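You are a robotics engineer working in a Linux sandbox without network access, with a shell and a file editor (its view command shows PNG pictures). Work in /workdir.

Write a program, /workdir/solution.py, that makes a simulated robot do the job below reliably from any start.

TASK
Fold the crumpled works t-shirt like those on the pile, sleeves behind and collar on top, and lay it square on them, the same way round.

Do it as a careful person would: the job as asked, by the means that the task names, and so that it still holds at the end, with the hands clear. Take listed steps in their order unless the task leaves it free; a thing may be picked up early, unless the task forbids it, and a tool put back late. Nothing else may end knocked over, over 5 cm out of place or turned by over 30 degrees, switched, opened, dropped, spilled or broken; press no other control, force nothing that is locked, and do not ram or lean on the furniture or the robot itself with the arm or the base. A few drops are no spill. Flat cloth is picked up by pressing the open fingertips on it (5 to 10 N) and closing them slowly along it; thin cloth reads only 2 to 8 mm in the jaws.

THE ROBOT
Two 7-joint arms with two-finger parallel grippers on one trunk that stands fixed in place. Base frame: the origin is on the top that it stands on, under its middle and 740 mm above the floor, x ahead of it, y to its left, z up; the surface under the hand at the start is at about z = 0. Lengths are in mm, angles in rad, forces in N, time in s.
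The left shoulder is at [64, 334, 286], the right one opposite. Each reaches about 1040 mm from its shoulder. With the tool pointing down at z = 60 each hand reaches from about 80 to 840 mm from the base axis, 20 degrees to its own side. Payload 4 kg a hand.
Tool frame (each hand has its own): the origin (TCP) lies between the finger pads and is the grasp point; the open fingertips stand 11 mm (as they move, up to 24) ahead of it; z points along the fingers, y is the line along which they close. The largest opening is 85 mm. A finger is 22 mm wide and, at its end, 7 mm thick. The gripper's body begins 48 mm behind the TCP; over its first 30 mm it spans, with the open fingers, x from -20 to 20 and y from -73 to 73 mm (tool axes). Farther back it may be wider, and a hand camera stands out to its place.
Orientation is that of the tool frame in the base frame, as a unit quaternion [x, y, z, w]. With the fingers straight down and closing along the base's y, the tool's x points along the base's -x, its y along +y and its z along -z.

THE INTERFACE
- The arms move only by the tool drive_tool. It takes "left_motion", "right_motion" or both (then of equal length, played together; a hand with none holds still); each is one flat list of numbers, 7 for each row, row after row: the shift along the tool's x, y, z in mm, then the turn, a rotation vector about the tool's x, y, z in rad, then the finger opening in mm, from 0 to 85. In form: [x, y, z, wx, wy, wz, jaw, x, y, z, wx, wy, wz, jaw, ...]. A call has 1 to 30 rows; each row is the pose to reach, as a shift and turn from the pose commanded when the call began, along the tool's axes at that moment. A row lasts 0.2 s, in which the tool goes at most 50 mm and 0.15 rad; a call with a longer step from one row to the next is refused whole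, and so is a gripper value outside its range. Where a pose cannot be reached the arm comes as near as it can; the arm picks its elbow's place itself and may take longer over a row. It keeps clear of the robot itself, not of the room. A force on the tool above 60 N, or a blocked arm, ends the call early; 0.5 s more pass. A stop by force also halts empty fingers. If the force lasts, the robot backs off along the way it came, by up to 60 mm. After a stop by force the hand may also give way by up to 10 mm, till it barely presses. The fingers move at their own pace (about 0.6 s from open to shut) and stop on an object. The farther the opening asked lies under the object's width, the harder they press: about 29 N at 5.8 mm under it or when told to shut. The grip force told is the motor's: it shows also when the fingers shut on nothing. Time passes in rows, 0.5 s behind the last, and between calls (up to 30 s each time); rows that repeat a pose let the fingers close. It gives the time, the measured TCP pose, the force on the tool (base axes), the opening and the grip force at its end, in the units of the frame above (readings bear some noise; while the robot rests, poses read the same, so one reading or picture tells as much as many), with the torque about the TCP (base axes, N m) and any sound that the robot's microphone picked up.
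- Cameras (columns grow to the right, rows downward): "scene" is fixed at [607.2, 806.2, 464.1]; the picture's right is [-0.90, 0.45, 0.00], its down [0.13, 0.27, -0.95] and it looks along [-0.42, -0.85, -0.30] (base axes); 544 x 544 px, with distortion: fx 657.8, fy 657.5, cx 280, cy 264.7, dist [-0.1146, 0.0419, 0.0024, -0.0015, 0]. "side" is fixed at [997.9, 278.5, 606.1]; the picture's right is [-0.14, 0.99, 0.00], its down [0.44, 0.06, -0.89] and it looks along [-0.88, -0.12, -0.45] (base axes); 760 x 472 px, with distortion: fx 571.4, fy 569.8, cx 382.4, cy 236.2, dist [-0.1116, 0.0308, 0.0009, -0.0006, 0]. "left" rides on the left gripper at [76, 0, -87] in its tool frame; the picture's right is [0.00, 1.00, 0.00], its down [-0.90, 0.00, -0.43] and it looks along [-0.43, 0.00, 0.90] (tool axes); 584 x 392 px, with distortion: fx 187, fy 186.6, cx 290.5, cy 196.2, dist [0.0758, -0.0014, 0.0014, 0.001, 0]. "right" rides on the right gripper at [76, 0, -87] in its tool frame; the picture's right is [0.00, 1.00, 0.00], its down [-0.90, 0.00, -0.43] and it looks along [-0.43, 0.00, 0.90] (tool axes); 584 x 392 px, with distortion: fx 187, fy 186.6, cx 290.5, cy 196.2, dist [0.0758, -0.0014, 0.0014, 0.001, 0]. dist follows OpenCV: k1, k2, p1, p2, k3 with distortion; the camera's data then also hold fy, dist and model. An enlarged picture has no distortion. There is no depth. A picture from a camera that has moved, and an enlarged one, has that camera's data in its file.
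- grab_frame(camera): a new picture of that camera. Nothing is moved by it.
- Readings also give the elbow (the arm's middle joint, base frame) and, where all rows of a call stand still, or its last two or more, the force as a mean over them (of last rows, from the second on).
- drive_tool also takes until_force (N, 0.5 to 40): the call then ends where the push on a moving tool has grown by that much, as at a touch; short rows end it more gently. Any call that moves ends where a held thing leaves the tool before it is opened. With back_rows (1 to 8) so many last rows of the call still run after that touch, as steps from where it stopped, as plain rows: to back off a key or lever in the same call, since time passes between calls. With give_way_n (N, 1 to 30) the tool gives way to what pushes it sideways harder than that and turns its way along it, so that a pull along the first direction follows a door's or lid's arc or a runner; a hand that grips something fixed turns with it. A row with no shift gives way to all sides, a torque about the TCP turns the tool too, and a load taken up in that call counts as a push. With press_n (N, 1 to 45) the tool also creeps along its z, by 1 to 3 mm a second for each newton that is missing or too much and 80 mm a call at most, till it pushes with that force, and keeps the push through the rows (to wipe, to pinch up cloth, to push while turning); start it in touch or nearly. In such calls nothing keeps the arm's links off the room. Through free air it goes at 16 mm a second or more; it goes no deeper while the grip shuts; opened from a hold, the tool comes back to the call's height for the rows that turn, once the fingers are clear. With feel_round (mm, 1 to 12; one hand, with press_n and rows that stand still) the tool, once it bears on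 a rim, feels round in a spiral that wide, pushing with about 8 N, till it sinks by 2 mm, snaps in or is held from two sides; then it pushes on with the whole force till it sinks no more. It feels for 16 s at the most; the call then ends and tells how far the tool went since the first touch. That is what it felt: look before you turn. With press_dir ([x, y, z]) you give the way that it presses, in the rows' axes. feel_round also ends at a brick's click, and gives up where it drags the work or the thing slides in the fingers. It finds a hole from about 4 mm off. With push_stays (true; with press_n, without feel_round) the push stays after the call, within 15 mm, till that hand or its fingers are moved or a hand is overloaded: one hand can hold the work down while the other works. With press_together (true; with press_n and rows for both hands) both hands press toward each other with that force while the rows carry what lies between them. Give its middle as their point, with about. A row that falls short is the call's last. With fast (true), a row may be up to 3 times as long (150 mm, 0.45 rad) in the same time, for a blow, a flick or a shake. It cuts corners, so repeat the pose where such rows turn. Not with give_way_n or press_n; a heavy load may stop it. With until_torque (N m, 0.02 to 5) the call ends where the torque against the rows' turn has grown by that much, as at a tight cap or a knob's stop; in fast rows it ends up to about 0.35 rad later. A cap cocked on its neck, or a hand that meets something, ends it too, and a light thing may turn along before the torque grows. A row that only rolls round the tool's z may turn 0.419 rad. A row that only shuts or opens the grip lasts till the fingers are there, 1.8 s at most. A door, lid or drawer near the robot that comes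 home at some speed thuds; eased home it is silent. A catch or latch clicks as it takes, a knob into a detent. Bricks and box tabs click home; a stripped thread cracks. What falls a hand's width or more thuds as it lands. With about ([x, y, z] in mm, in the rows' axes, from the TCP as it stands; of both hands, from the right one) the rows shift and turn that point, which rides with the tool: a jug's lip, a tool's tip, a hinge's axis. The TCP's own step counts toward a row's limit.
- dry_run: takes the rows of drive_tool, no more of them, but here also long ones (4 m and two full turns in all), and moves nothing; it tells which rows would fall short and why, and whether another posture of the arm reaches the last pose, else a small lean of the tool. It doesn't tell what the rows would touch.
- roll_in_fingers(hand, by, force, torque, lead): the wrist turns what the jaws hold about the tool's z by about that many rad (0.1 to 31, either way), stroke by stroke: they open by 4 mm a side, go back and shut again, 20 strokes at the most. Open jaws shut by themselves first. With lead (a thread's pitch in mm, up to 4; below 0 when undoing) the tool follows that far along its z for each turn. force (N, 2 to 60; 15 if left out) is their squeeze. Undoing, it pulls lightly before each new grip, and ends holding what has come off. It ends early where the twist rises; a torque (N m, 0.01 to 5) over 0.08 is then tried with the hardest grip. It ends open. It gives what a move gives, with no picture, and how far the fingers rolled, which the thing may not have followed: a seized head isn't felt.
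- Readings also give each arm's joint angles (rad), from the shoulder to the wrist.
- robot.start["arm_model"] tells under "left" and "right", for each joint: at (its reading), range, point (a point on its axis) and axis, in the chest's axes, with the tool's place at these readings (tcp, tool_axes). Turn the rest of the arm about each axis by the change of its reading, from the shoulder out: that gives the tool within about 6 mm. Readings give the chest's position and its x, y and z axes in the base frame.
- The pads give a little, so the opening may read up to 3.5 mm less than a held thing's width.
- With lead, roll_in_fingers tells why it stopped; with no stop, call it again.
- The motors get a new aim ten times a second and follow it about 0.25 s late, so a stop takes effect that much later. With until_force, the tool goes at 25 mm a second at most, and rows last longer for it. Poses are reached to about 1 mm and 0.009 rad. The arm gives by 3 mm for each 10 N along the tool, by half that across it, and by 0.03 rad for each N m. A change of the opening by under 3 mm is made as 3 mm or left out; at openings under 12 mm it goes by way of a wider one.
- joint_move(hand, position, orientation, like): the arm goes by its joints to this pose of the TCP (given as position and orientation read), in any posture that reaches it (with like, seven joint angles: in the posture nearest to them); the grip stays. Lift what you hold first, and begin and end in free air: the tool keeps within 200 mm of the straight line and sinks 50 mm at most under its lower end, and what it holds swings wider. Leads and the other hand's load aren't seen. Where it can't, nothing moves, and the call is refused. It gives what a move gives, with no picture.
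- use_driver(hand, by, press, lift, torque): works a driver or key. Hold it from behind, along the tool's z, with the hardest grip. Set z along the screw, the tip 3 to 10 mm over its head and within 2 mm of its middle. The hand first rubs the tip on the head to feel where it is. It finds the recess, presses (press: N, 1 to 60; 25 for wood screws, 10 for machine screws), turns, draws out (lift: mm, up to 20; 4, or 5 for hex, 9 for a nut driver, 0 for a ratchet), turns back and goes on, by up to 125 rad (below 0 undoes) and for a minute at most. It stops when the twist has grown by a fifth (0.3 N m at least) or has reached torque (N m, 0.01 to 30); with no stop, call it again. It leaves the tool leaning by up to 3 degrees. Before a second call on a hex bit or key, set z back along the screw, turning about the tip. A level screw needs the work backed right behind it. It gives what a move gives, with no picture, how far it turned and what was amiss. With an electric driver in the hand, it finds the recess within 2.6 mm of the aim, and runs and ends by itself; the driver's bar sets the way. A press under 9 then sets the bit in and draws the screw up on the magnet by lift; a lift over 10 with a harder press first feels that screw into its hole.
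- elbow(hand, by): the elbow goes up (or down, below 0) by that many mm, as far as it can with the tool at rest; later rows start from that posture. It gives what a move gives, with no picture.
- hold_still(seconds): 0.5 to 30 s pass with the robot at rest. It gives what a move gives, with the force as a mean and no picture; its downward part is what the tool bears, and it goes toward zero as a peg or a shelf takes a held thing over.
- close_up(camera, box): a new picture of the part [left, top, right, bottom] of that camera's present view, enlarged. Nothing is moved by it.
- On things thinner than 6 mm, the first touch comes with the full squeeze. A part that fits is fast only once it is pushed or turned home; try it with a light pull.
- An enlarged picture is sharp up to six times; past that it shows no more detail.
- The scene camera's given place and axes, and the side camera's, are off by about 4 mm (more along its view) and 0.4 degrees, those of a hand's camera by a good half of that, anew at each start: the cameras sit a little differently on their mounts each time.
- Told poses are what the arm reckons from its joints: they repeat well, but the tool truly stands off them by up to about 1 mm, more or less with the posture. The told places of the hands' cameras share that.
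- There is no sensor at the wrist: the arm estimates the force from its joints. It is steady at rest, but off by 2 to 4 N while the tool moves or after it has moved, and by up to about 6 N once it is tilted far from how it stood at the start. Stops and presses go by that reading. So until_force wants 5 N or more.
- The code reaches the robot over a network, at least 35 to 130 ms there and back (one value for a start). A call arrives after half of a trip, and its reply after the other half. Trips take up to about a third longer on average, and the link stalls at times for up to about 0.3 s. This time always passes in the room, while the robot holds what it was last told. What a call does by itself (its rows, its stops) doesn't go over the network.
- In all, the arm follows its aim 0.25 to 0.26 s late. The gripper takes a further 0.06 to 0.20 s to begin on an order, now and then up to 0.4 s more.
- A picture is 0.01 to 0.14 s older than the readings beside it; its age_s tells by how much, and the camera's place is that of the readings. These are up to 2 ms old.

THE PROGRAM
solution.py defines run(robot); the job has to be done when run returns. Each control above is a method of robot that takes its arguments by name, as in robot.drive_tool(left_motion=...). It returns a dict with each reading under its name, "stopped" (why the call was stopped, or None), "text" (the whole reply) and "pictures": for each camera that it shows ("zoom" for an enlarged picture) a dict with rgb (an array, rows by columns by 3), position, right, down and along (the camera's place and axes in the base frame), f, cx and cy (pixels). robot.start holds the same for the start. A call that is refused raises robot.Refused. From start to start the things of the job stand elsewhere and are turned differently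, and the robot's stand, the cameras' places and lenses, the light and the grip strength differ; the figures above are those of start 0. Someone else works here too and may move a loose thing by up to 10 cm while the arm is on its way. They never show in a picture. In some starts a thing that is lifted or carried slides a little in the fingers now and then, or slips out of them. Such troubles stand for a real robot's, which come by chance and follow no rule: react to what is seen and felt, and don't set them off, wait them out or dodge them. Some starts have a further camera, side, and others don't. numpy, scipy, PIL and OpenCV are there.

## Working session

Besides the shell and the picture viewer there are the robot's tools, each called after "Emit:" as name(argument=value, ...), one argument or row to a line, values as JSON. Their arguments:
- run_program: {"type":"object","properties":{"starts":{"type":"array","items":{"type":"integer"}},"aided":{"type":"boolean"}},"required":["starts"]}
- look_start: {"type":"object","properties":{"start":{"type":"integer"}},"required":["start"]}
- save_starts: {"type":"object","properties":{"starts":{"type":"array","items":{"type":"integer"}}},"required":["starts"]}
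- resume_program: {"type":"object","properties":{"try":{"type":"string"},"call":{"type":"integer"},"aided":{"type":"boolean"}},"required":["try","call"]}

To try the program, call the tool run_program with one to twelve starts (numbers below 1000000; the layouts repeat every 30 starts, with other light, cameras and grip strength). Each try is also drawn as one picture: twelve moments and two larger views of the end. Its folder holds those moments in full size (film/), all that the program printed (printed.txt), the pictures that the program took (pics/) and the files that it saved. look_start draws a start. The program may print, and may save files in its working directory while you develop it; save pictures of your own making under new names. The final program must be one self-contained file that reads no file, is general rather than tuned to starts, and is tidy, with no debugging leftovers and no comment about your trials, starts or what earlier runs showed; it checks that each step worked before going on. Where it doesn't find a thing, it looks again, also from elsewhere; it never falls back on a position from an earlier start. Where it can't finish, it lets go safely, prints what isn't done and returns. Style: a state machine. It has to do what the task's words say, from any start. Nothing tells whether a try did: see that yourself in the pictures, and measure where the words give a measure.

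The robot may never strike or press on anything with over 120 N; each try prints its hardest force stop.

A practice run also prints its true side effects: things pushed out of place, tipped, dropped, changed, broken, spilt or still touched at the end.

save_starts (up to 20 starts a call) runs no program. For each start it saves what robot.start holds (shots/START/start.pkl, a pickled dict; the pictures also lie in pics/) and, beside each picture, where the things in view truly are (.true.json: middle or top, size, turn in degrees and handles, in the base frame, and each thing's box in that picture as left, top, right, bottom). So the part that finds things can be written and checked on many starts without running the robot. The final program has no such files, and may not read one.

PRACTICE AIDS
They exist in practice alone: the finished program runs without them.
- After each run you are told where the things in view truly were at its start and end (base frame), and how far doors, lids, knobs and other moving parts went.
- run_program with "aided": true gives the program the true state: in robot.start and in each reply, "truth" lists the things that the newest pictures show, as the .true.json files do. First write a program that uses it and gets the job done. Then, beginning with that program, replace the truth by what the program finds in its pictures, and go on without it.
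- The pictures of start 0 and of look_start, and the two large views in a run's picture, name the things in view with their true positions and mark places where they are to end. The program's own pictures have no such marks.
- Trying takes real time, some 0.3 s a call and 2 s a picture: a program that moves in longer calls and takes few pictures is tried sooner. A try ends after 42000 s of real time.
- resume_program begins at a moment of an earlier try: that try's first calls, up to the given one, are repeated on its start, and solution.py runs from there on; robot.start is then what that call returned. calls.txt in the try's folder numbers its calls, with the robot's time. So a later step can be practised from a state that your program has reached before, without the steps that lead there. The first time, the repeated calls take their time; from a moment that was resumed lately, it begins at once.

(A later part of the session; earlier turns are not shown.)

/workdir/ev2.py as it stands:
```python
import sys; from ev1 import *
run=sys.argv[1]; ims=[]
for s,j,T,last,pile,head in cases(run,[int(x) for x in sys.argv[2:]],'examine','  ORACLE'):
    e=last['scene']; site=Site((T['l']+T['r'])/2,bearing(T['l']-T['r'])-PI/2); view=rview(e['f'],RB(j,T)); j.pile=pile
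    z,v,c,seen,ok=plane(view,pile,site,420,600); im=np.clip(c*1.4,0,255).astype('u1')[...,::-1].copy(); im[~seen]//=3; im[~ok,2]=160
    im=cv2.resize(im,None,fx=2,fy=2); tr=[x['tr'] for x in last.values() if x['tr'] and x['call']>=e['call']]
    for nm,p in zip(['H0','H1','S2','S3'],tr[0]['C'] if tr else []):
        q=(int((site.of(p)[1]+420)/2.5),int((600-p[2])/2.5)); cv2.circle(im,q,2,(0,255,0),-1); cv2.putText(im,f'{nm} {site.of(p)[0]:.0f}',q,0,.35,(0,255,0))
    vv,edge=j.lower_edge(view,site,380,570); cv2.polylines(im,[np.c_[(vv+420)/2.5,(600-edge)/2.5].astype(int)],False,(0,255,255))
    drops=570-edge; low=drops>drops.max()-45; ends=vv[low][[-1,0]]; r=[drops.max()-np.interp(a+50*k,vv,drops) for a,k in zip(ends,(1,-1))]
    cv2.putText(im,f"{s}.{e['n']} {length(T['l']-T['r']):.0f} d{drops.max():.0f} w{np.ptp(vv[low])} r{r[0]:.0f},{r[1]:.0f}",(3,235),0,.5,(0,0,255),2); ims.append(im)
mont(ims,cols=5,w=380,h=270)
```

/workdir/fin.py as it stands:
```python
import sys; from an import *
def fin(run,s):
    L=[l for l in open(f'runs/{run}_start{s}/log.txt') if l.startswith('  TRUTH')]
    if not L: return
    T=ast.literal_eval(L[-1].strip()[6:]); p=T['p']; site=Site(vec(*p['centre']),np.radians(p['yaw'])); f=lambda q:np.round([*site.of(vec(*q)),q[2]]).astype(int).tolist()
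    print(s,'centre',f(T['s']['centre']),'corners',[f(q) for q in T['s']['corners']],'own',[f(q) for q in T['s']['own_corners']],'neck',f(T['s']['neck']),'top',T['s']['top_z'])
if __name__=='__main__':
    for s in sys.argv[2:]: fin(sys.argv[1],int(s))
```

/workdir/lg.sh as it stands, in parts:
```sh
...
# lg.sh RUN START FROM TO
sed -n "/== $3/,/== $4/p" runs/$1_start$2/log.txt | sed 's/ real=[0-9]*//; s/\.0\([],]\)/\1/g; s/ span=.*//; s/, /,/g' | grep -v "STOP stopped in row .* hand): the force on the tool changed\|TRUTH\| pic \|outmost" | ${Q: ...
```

View /workdir/v/a.png

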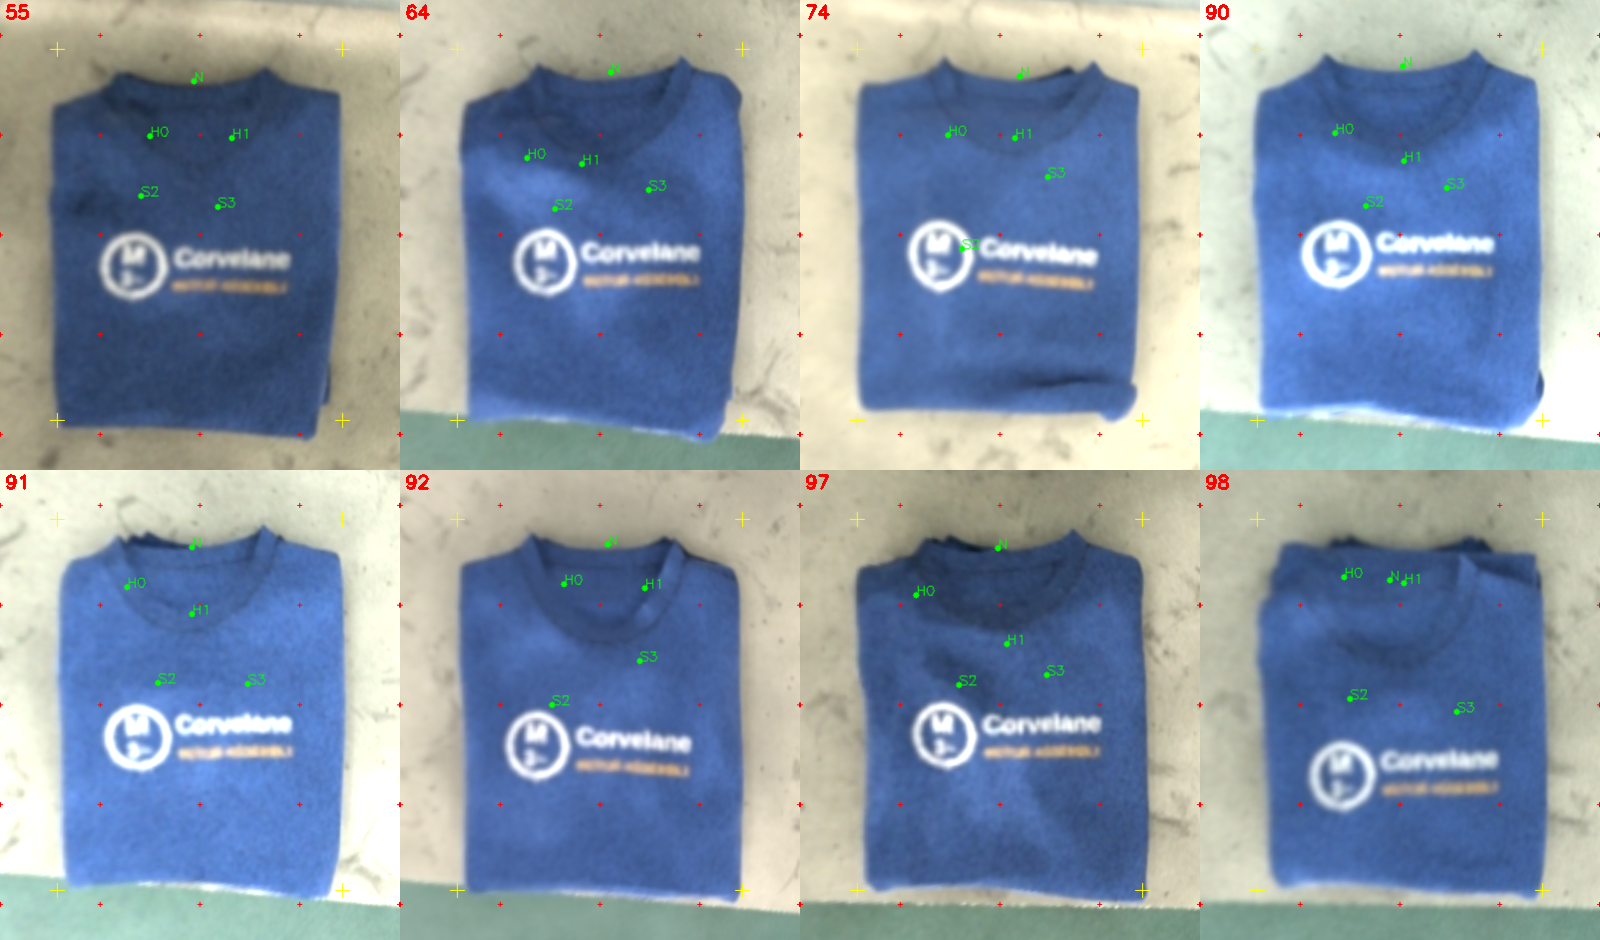

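```bash
cd /workdir && for s in 70 74 55 76 106 97 98 91; do echo "-- $s"; grep -h "ORACLE\|hanging_length" runs/017_start$s/log.txt | sed 's/ORACLE near//; s/  */ /g; s/\.//g' | cut -c1-170; done; python3 ev2.py 017 70 74 55 76 106 97 98
```

```text
-- 70
 hanging_length(left) -> 7144
 [[494 741 624 31] [425 13 509 705]] drop [276 1 428 14] vision take_sleeve truth take_sleeve span=716 drop=4350 at=-600
 [[423 690 662 30] [744 511 9 630]] drop [421 488 -1 11] vision take_sleeve truth spread span=641 drop=4950 at=-1150
 [[491 759 566 29] [439 19 528 730]] drop [271 15 397 10] vision drop_one_hold truth take_sleeve span=741 drop=4950 at=-1150
 hanging_length(left) -> 7100
 [[497 758 637 29] [442 14 502 723]] drop [280 6 421 11] vision take_sleeve truth take_sleeve span=734 drop=4350 at=-700
 [[437 702 673 29] [740 508 14 636]] drop [433 488 4 7] vision take_sleeve truth spread span=648 drop=4950 at=-1300
 [[488 746 585 29] [445 20 521 704]] drop [290 -1 415 8] vision take_sleeve truth take_sleeve span=716 drop=4250 at=-150
 [[326 635 656 29] [550 519 12 621]] drop [277 469 7 7] vision drop_one_hold truth drop_one_hold span=633 drop=4250 at=-150
-- 74
 hanging_length(left) -> 6950
 [[474 733 593 28] [434 17 504 706]] drop [277 6 413 18] vision take_sleeve truth take_sleeve span=707 drop=4050 at=-500
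 [[382 656 630 29] [720 504 10 601]] drop [381 478 1 18] vision drop_one_hold truth drop_one_hold span=609 drop=4050 at=-500
 hanging_length(left) -> 6848
 [[489 763 611 31] [452 31 478 711]] drop [298 16 400 17] vision take_sleeve truth take_sleeve span=720 drop=3900 at=-700
 [[365 666 649 30] [656 513 13 618]] drop [352 484 -2 18] vision drop_one_hold truth drop_one_hold span=627 drop=3900 at=-700
 hanging_length(left) -> 7410
 [[482 735 621 25] [421 26 507 694]] drop [275 9 433 -1] vision take_sleeve truth take_sleeve span=703 drop=4250 at=-600
 [[482 719 658 29] [751 508 11 624]] drop [477 496 -2 4] vision spread truth spread span=636 drop=4800 at=-600
-- 55
 hanging_length(left) -> 4893
 [[386 633 550 122] [429 15 513 504]] drop [261 8 432 -2] vision drop_one_hold truth drop_one_hold span=607 drop=None at=None
 hanging_length(right) -> 7697
 [[549 817 681 26] [428 14 519 822]] drop [266 2 432 -19] vision take_sleeve truth take_sleeve span=793 drop=4300 at=-950
 [[503 763 734 26] [753 507 10 742]] drop [482 493 8 -19] vision spread truth spread span=712 drop=4800 at=-950
-- 76
 hanging_length(left) -> 7042
 [[492 793 576 13] [456 25 531 770]] drop [268 -16 388 5] vision drop_one_hold truth take_sleeve span=764 drop=None at=None
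 hanging_length(left) -> 7344
 [[493 655 640 12] [180 14 66 639]] drop [79 17 55 5] vision drop_one_hold truth drop_one_hold span=634 drop=None at=None
 hanging_length(left) -> 7443
 [[509 761 586 13] [396 24 540 737]] drop [253 -13 415 8] vision take_sleeve truth take_sleeve span=731 drop=4300 at=-100
 [[467 711 696 13] [688 514 14 675]] drop [346 489 6 5] vision take_sleeve truth drop_one_hold span=671 drop=4900 at=-1250
 [[500 792 603 13] [455 19 522 785]] drop [262 6 386 6] vision drop_one_hold truth take_sleeve span=781 drop=4900 at=-1250
 hanging_length(right) -> 7755
 [[488 804 603 13] [454 21 546 802]] drop [242 4 398 3] vision drop_one_hold truth take_sleeve span=791 drop=4900 at=-1250
-- 106
 hanging_length(left) -> 7095
 [[513 776 621 16] [434 25 503 743]] drop [287 18 413 3] vision take_sleeve truth take_sleeve span=741 drop=4100 at=-600
 [[430 706 669 16] [727 520 5 654]] drop [410 494 2 0] vision take_sleeve truth spread span=651 drop=4850 at=-1350
 [[494 755 561 16] [449 19 538 740]] drop [284 13 400 2] vision drop_one_hold truth take_sleeve span=738 drop=4850 at=-1350
 hanging_length(left) -> 7410
 [[516 757 640 16] [430 19 482 739]] drop [287 15 408 2] vision take_sleeve truth take_sleeve span=737 drop=4050 at=-900
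 [[436 707 670 16] [733 530 15 646]] drop [420 504 1 -2] vision take_sleeve truth spread span=645 drop=5000 at=-1400
 [[499 773 555 16] [451 24 523 745]] drop [285 -7 384 -2] vision drop_one_hold truth take_sleeve span=743 drop=5000 at=-1400
-- 97
 hanging_length(right) -> 7248
 [[418 29 501 794] [512 765 634 19]] drop [244 11 402 12] vision take_sleeve truth take_sleeve span=770 drop=4100 at=1000
 [[742 467 17 685] [460 682 684 18]] drop [448 438 2 13] vision spread truth spread span=664 drop=4650 at=1000
 hanging_length(right) -> 4689
 hanging_length(left) -> 7411
 [[813 513 22 678] [ 13 426 820 516]] drop [ 1 242 -10 433] vision take_sleeve truth take_sleeve span=788 drop=4150 at=-1150
 [[748 442 22 729] [515 732 734 17]] drop [496 425 -9 5] vision take_sleeve truth spread span=703 drop=5100 at=-1600
-- 98
 hanging_length(right) -> 7203
 [[406 31 510 729] [506 747 630 18]] drop [271 13 432 12] vision take_sleeve truth take_sleeve span=709 drop=4150 at=950
 [[749 520 13 669] [468 721 674 18]] drop [460 498 0 15] vision spread truth spread span=651 drop=4650 at=950
 hanging_length(right) -> 6852
 hanging_length(left) -> 7809
 [[417 4 548 770] [526 774 682 3]] drop [267 2 471 1] vision take_sleeve truth take_sleeve span=757 drop=4600 at=1000
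 [[763 519 12 719] [476 749 729 2]] drop [458 493 -0 -2] vision spread truth spread span=706 drop=4400 at=1000
-- 91
 hanging_length(right) -> 7053
 [[440 30 509 785] [507 774 632 17]] drop [261 5 408 13] vision take_sleeve truth take_sleeve span=767 drop=4050 at=950
 [[745 510 7 676] [471 722 679 17]] drop [461 489 1 14] vision spread truth spread span=660 drop=4650 at=950
 hanging_length(right) -> 7319
 [[358 31 518 701] [537 736 598 54]] drop [245 19 417 37] vision take_sleeve truth take_sleeve span=716 drop=4350 at=550
 [[751 513 6 594] [537 732 640 48]] drop [525 502 -0 6] vision spread truth spread span=621 drop=5100 at=550
```

```bash
cd /workdir && python3 fin.py 014 67 68 69 71 72 60 61 62 83 2>&1 | sed 's/own.*neck/neck/' | cut -c1-220; grep -v "outmost\|best_spot" runs/017_start58/log.txt | sed -n '/== pick_up/,$p' | head -32 | cut -c1-260;  grep -v "outmost\|best_spot" runs/017_start55/log.txt | sed -n '/== pick_up/,/== place_pile/p' | head -42 | cut -c1-260
```

```text
67 centre [-3, -23, 53] corners [[-144, 135, 55], [-134, -175, 61], [115, -178, 69], [126, 143, 56]] neck [-3, 158, 41] top 91.0
68 centre [-4, -23, 51] corners [[-146, 137, 40], [-142, -176, 61], [131, -177, 79], [131, 139, 59]] neck [-13, 154, 42] top 83.0
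69 centre [4, -35, 52] corners [[-144, 132, 52], [-129, -183, 58], [133, -201, 65], [134, 128, 58]] neck [1, 144, 41] top 95.0
71 centre [2, -26, 51] corners [[-138, 136, 51], [-135, -176, 56], [121, -193, 72], [137, 132, 56]] neck [5, 144, 41] top 90.0
72 centre [2, -23, 51] corners [[-147, 133, 47], [-135, -174, 64], [125, -185, 62], [140, 143, 51]] neck [-6, 160, 41] top 88.0
60 centre [2, -23, 53] corners [[-146, 130, 51], [-118, -183, 50], [123, -178, 69], [129, 147, 47]] neck [6, 158, 41] top 92.0
61 centre [0, -31, 52] corners [[-150, 126, 49], [-137, -185, 65], [130, -175, 78], [140, 142, 49]] neck [4, 156, 41] top 96.0
62 centre [5, -19, 51] corners [[-139, 144, 54], [-132, -177, 66], [134, -184, 78], [138, 151, 54]] neck [6, 163, 41] top 83.0
83 centre [-2, -23, 52] corners [[-154, 132, 37], [-135, -184, 64], [112, -189, 80], [134, 138, 53]] neck [4, 160, 41] top 84.0
== pick_up t=52.9 span=None drop=None at=None holding=[] pile=Pile([ 174.32 -627.27],271.2,281x361,39)
   #25 drive 11  t=56.5 real=160 | l [204, 1, 440] w85.2 F[1, 1, -1] q[0.5, 0.2, -0.9, 1.2, 0.2, 1.8, -1.3] | r [426, -464, 331] w85.2 F[0, -1, 2] q[-0.4, 0.2, -0.1, 1.5, 0.0, 1.5, 0.3]
   #26 pic left [[183.0, -127.0, 55.0], [99.0, -93.0, 1.0], [165.0, -110.0, 1.0], [99.0, -237.0, 1.0]] [147.0, -163.0, 4.0] 0.13 133.0 [177.0, -626.0, 29.0] -89.0
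   #27 pic right [[183.0, -127.0, 55.0], [99.0, -93.0, 1.0], [165.0, -110.0, 1.0], [99.0, -237.0, 1.0]] [147.0, -163.0, 4.0] 0.13 133.0 [177.0, -626.0, 29.0] -89.0
   #28 pic scene [[183.0, -127.0, 55.0], [99.0, -93.0, 1.0], [165.0, -110.0, 1.0], [99.0, -237.0, 1.0]] [147.0, -163.0, 4.0] 0.13 133.0 [177.0, -626.0, 29.0] -89.0
   #29 pic side [[183.0, -127.0, 55.0], [99.0, -93.0, 1.0], [165.0, -110.0, 1.0], [99.0, -237.0, 1.0]] [147.0, -163.0, 4.0] 0.13 133.0 [177.0, -626.0, 29.0] -89.0
   #30 drive 9  t=60.0 real=176 | l [228, -358, 272] w85.2 F[3, -2, -1] q[1.0, 1.0, -0.9, 0.6, 0.5, 1.5, -0.8]
   #31 pic left [[183.0, -127.0, 55.0], [99.0, -93.0, 1.0], [165.0, -110.0, 1.0], [99.0, -237.0, 1.0]] [147.0, -163.0, 4.0] 0.13 133.0 [177.0, -626.0, 29.0] -89.0
   #32 drive 10  t=62.3 real=184 | l [181, -298, 182] w45.2 F[1, -1, 1] q[1.0, 1.0, -0.9, 1.0, 0.6, 1.3, -0.6]
   #33 elbow 0 {'hand': 'left', 'by': 63.98664424746505} t=64.2 real=190 | l [180, -298, 182] w45.2 F[0, 0, -1] q[1.1, 0.8, -0.4, 1.0, 0.2, 1.2, -0.3] elbow [193.0, 54.0, 574.0] ideal [137.  42. 583.]
   #34 drive 6  t=65.2 real=193 | l [168, -282, 159] w45.2 F[0, -2, 0] q[1.2, 0.8, -0.4, 1.1, 0.2, 1.2, -0.3]
   #35 drive 6  t=65.9 real=195 | l [168, -282, 159] w45.2 F[0, -2, 0] q[1.2, 0.8, -0.4, 1.1, 0.2, 1.2, -0.3]
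Set back: the hands did not get there (None)
== recover t=65.9 span=None drop=None at=None holding=[] pile=Pile([ 174.32 -627.27],271.2,281x361,39)
   #36 drive 1  t=67.1 real=198 | l [168, -282, 159] w50.4 F[0, -2, 0] q[1.2, 0.8, -0.4, 1.1, 0.2, 1.2, -0.3] | r [426, -464, 331] w50.4 F[0, -1, 1] q[-0.4, 0.2, -0.1, 1.5, 0.0, 1.5, 0.3]
   #37 drive 2  t=67.9 real=201 | l [167, -282, 164] w50.4 F[1, 0, -1] q[1.2, 0.8, -0.4, 1.1, 0.2, 1.2, -0.3] | r [426, -464, 331] w50.4 F[0, -1, 1] q[-0.4, 0.2, -0.1, 1.5, 0.0, 1.5, 0.3]
   #38 drive 2  t=68.7 real=204 | l [167, -282, 166] w50.4 F[1, 0, -1] q[1.2, 0.8, -0.4, 1.1, 0.2, 1.2, -0.3] | r [426, -464, 331] w50.4 F[0, -1, 1] q[-0.4, 0.2, -0.1, 1.5, 0.0, 1.5, 0.3]
   #39 drive 2  t=69.5 real=206 | l [167, -282, 165] w50.4 F[1, 0, -1] q[1.2, 0.8, -0.4, 1.1, 0.2, 1.2, -0.3] | r [426, -464, 331] w50.4 F[0, -1, 1] q[-0.4, 0.2, -0.1, 1.5, 0.0, 1.5, 0.3]
Set back: the hands did not get there (None)
== recover t=69.5 span=None drop=None at=None holding=[] pile=Pile([ 174.32 -627.27],271.2,281x361,39)
   #40 drive 1  t=70.2 real=208 | l [167, -282, 165] w50.4 F[1, 0, -1] q[1.2, 0.8, -0.4, 1.1, 0.2, 1.2, -0.3] | r [426, -464, 331] w50.4 F[0, -1, 1] q[-0.4, 0.2, -0.1, 1.5, 0.0, 1.5, 0.3]
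   #41 drive 2  t=71.0 real=210 | l [167, -282, 165] w50.4 F[1, 0, -1] q[1.2, 0.8, -0.4, 1.1, 0.2, 1.2, -0.3] | r [426, -464, 331] w50.4 F[0, -1, 1] q[-0.4, 0.2, -0.1, 1.5, 0.0, 1.5, 0.3]
   #42 drive 2  t=71.8 real=213 | l [167, -282, 165] w50.4 F[1, 0, -1] q[1.2, 0.8, -0.4, 1.1, 0.2, 1.2, -0.3] | r [426, -464, 331] w50.4 F[0, -1, 1] q[-0.4, 0.2, -0.1, 1.5, 0.0, 1.5, 0.3]
   #43 drive 2  t=72.6 real=215 | l [167, -282, 165] w50.4 F[1, 0, -1] q[1.2, 0.8, -0.4, 1.1, 0.2, 1.2, -0.3] | r [426, -464, 331] w50.4 F[0, -1, 1] q[-0.4, 0.2, -0.1, 1.5, 0.0, 1.5, 0.3]
Set back: the hands did not get there (None)
== recover t=72.6 span=None drop=None at=None holding=[] pile=Pile([ 174.32 -627.27],271.2,281x361,39)
   #44 drive 1  t=73.4 real=216 | l [167, -282, 165] w50.4 F[1, 0, -1] q[1.2, 0.8, -0.4, 1.1, 0.2, 1.2, -0.3] | r [426, -464, 331] w50.4 F[0, 0, 1] q[-0.4, 0.2, -0.1, 1.5, 0.0, 1.5, 0.3]
   #45 drive 2  t=74.2 real=219 | l [167, -282, 165] w50.4 F[1, 0, -1] q[1.2, 0.8, -0.4, 1.1, 0.2, 1.2, -0.3] | r [426, -464, 331] w50.4 F[0, 0, 1] q[-0.4, 0.2, -0.1, 1.5, 0.0, 1.5, 0.3]
   #46 drive 2  t=74.9 real=222 | l [167, -282, 165] w50.4 F[1, 0, -1] q[1.2, 0.8, -0.4, 1.1, 0.2, 1.2, -0.3] | r [426, -464, 331] w50.4 F[0, 0, 1] q[-0.4, 0.2, -0.1, 1.5, 0.0, 1.5, 0.3]
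   #47 drive 2  t=75.7 real=225 | l [167, -282, 165] w50.4 F[1, 0, -1] q[1.2, 0.8, -0.4, 1.1, 0.2, 1.2, -0.3] | r [426, -464, 331] w50.4 F[0, -1, 1] q[-0.4, 0.2, -0.1, 1.5, 0.0, 1.5, 0.3]
Set back: the hands did not get there (None)
== recover t=75.7 span=None drop=None at=None holding=[] pile=Pile([ 174.32 -627.27],271.2,281x361,39)
== pick_up t=48.0 span=None drop=None at=None holding=[] pile=Pile([ 179.51 -630.17],271.3,281x363,39)
   #21 drive 12  t=51.8 real=142 | l [206, 0, 440] w85.3 F[0, -2, 1] q[0.5, 0.2, -0.9, 1.2, 0.2, 1.8, -1.3] | r [426, -464, 330] w85.3 F[0, 0, -1] q[-0.3, 0.2, 0.0, 1.5, 0.0, 1.5, 0.4]
   #22 pic left [[214.0, -131.0, 55.0], [165.0, -55.0, 1.0], [209.0, -107.0, 1.0], [82.0, -173.0, 1.0]] [164.0, -141.0, 4.0] 0.13 133.0 [177.0, -626.0, 29.0] -89.0
   #23 pic right [[214.0, -131.0, 55.0], [165.0, -55.0, 1.0], [209.0, -107.0, 1.0], [82.0, -173.0, 1.0]] [164.0, -141.0, 4.0] 0.13 133.0 [177.0, -626.0, 29.0] -89.0
   #24 pic scene [[214.0, -131.0, 55.0], [165.0, -55.0, 1.0], [209.0, -107.0, 1.0], [82.0, -173.0, 1.0]] [164.0, -141.0, 4.0] 0.13 133.0 [177.0, -626.0, 29.0] -89.0
   #25 pic side [[214.0, -131.0, 55.0], [165.0, -55.0, 1.0], [209.0, -107.0, 1.0], [82.0, -173.0, 1.0]] [164.0, -141.0, 4.0] 0.13 133.0 [177.0, -626.0, 29.0] -89.0
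   #26 drive 20  t=56.8 real=162 | l [89, -230, 277] w85.3 F[0, 0, 2] q[1.1, 0.9, -1.3, 1.0, 0.9, 1.7, 0.6]
   #27 joint 0 {'hand': 'left'} t=61.6 real=175 | l [89, -230, 277] w85.3 F[0, 0, 2] q[1.5, 0.6, 0.0, 1.0, -0.0, 1.5, 1.1]
   #28 drive 1  t=62.4 real=178 | l [89, -229, 277] w85.3 F[1, 0, 2] q[1.5, 0.6, 0.0, 1.0, -0.0, 1.5, 1.1]
   #29 drive 1  t=63.2 real=181 | l [89, -230, 277] w85.3 F[0, 0, 2] q[1.5, 0.6, 0.0, 1.0, -0.0, 1.5, 1.1]
Set back: the hands did not get there (None)
== recover t=63.2 span=None drop=None at=None holding=[] pile=Pile([ 179.51 -630.17],271.3,281x363,39)
   #30 drive 1  t=64.4 real=184 | l [89, -229, 277] w50.3 F[0, 0, 2] q[1.5, 0.6, 0.0, 1.0, -0.0, 1.5, 1.1] | r [426, -464, 330] w50.0 F[0, 0, -1] q[-0.3, 0.2, 0.0, 1.5, 0.0, 1.5, 0.4]
   #31 drive 1  t=65.2 real=186 | l [89, -229, 277] w50.3 F[0, 0, 2] q[1.5, 0.6, 0.0, 1.0, -0.0, 1.5, 1.1] | r [426, -464, 330] w50.0 F[0, 0, -1] q[-0.3, 0.2, 0.0, 1.5, 0.0, 1.5, 0.4]
== pick_up t=65.2 span=None drop=None at=None holding=[] pile=Pile([ 179.51 -630.17],271.3,281x363,39)
   #32 drive 19  t=69.6 real=199 | l [206, -1, 441] w85.3 F[-1, -1, 0] q[1.6, 0.1, 0.5, 1.2, -0.1, 1.8, -1.1] | r [426, -464, 330] w85.3 F[0, 1, 0] q[-0.3, 0.2, 0.0, 1.5, -0.0, 1.5, 0.4]
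   #33 pic left [[214.0, -131.0, 55.0], [165.0, -55.0, 1.0], [209.0, -107.0, 1.0], [82.0, -173.0, 1.0]] [164.0, -141.0, 4.0] 0.13 133.0 [177.0, -626.0, 29.0] -89.0
   #34 pic right [[214.0, -131.0, 55.0], [165.0, -55.0, 1.0], [209.0, -107.0, 1.0], [82.0, -173.0, 1.0]] [164.0, -141.0, 4.0] 0.13 133.0 [177.0, -626.0, 29.0] -89.0
   #35 pic scene [[214.0, -131.0, 55.0], [165.0, -55.0, 1.0], [209.0, -107.0, 1.0], [82.0, -173.0, 1.0]] [164.0, -141.0, 4.0] 0.13 133.0 [177.0, -626.0, 29.0] -89.0
   #36 pic side [[214.0, -131.0, 55.0], [165.0, -55.0, 1.0], [209.0, -107.0, 1.0], [82.0, -173.0, 1.0]] [164.0, -141.0, 4.0] 0.13 133.0 [177.0, -626.0, 29.0] -89.0
   #37 drive 12  t=73.1 real=212 | l [214, -274, 270] w85.3 F[1, 0, 1] q[1.4, 0.8, 0.2, 0.6, -0.2, 1.7, 0.3]
   #38 pic left [[214.0, -131.0, 55.0], [165.0, -55.0, 1.0], [209.0, -107.0, 1.0], [82.0, -173.0, 1.0]] [164.0, -141.0, 4.0] 0.13 133.0 [177.0, -626.0, 29.0] -89.0
   #39 drive 7  t=75.3 real=267 | l [194, -218, 11] w45.6 F[0, 0, 5] q[1.4, 0.9, 0.2, 1.4, -0.2, 0.9, 0.2]
   #40 drive 6 {'press_n': 7} t=77.1 real=409 | l [194, -218, 10] w45.6 F[-1, -1, 6] q[1.4, 0.9, 0.2, 1.4, -0.2, 0.9, 0.2]
   #41 drive 3 {'press_n': 7} t=79.7 real=647 | l [193, -219, 12] w6.5 F[1, -4, 7] q[1.4, 0.9, 0.2, 1.4, -0.2, 0.9, 0.2]
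  pinch({left: [ 192.81 -218.18    0.     -1.36    0.      0.      0.  ]}, 45) -> True
  pinch_tip(left, [ 212.   -253.67    0.  ], [ 0.02 -1.    0.  ]) -> None
== place_pile t=79.7 span=None drop=None at=None holding=['left'] pile=Pile([ 179.51 -630.17],271.3,281x363,39)
```

```bash
cd /workdir; wc -l prog/*.py
```

```text
   302 prog/a_motion.py
   209 prog/b_vision.py
   699 prog/c_job.py
    95 prog/d_debug.py
  1305 prog/dev.py
  1210 prog/final.py
  3820 total
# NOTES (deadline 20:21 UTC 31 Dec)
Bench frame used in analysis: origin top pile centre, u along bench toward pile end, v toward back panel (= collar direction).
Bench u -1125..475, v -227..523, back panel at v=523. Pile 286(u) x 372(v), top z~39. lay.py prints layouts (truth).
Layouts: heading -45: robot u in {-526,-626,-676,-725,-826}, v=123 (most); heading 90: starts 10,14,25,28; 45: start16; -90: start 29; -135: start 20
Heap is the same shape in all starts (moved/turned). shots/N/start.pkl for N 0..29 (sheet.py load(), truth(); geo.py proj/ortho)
Sim is VERY slow: ~40-80 s real per sim s while cloth moves (2 s per sim s when it sleeps). run_program blocks. grab_frame reply has no readings.
drive_tool keeps posture (elbow may drift to the mast and rows fall short) -> use joint_move(like=) for posture.
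Fold idea: get shoulders -> drape in half (face up, lower half under) -> pinch both ends of side fold line x=143 -> lift -> drape on pile (far flap under).
run 016 (batch B) launched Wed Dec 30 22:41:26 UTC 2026
run 017 (batch B; prog_016) done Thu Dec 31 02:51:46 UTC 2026
```

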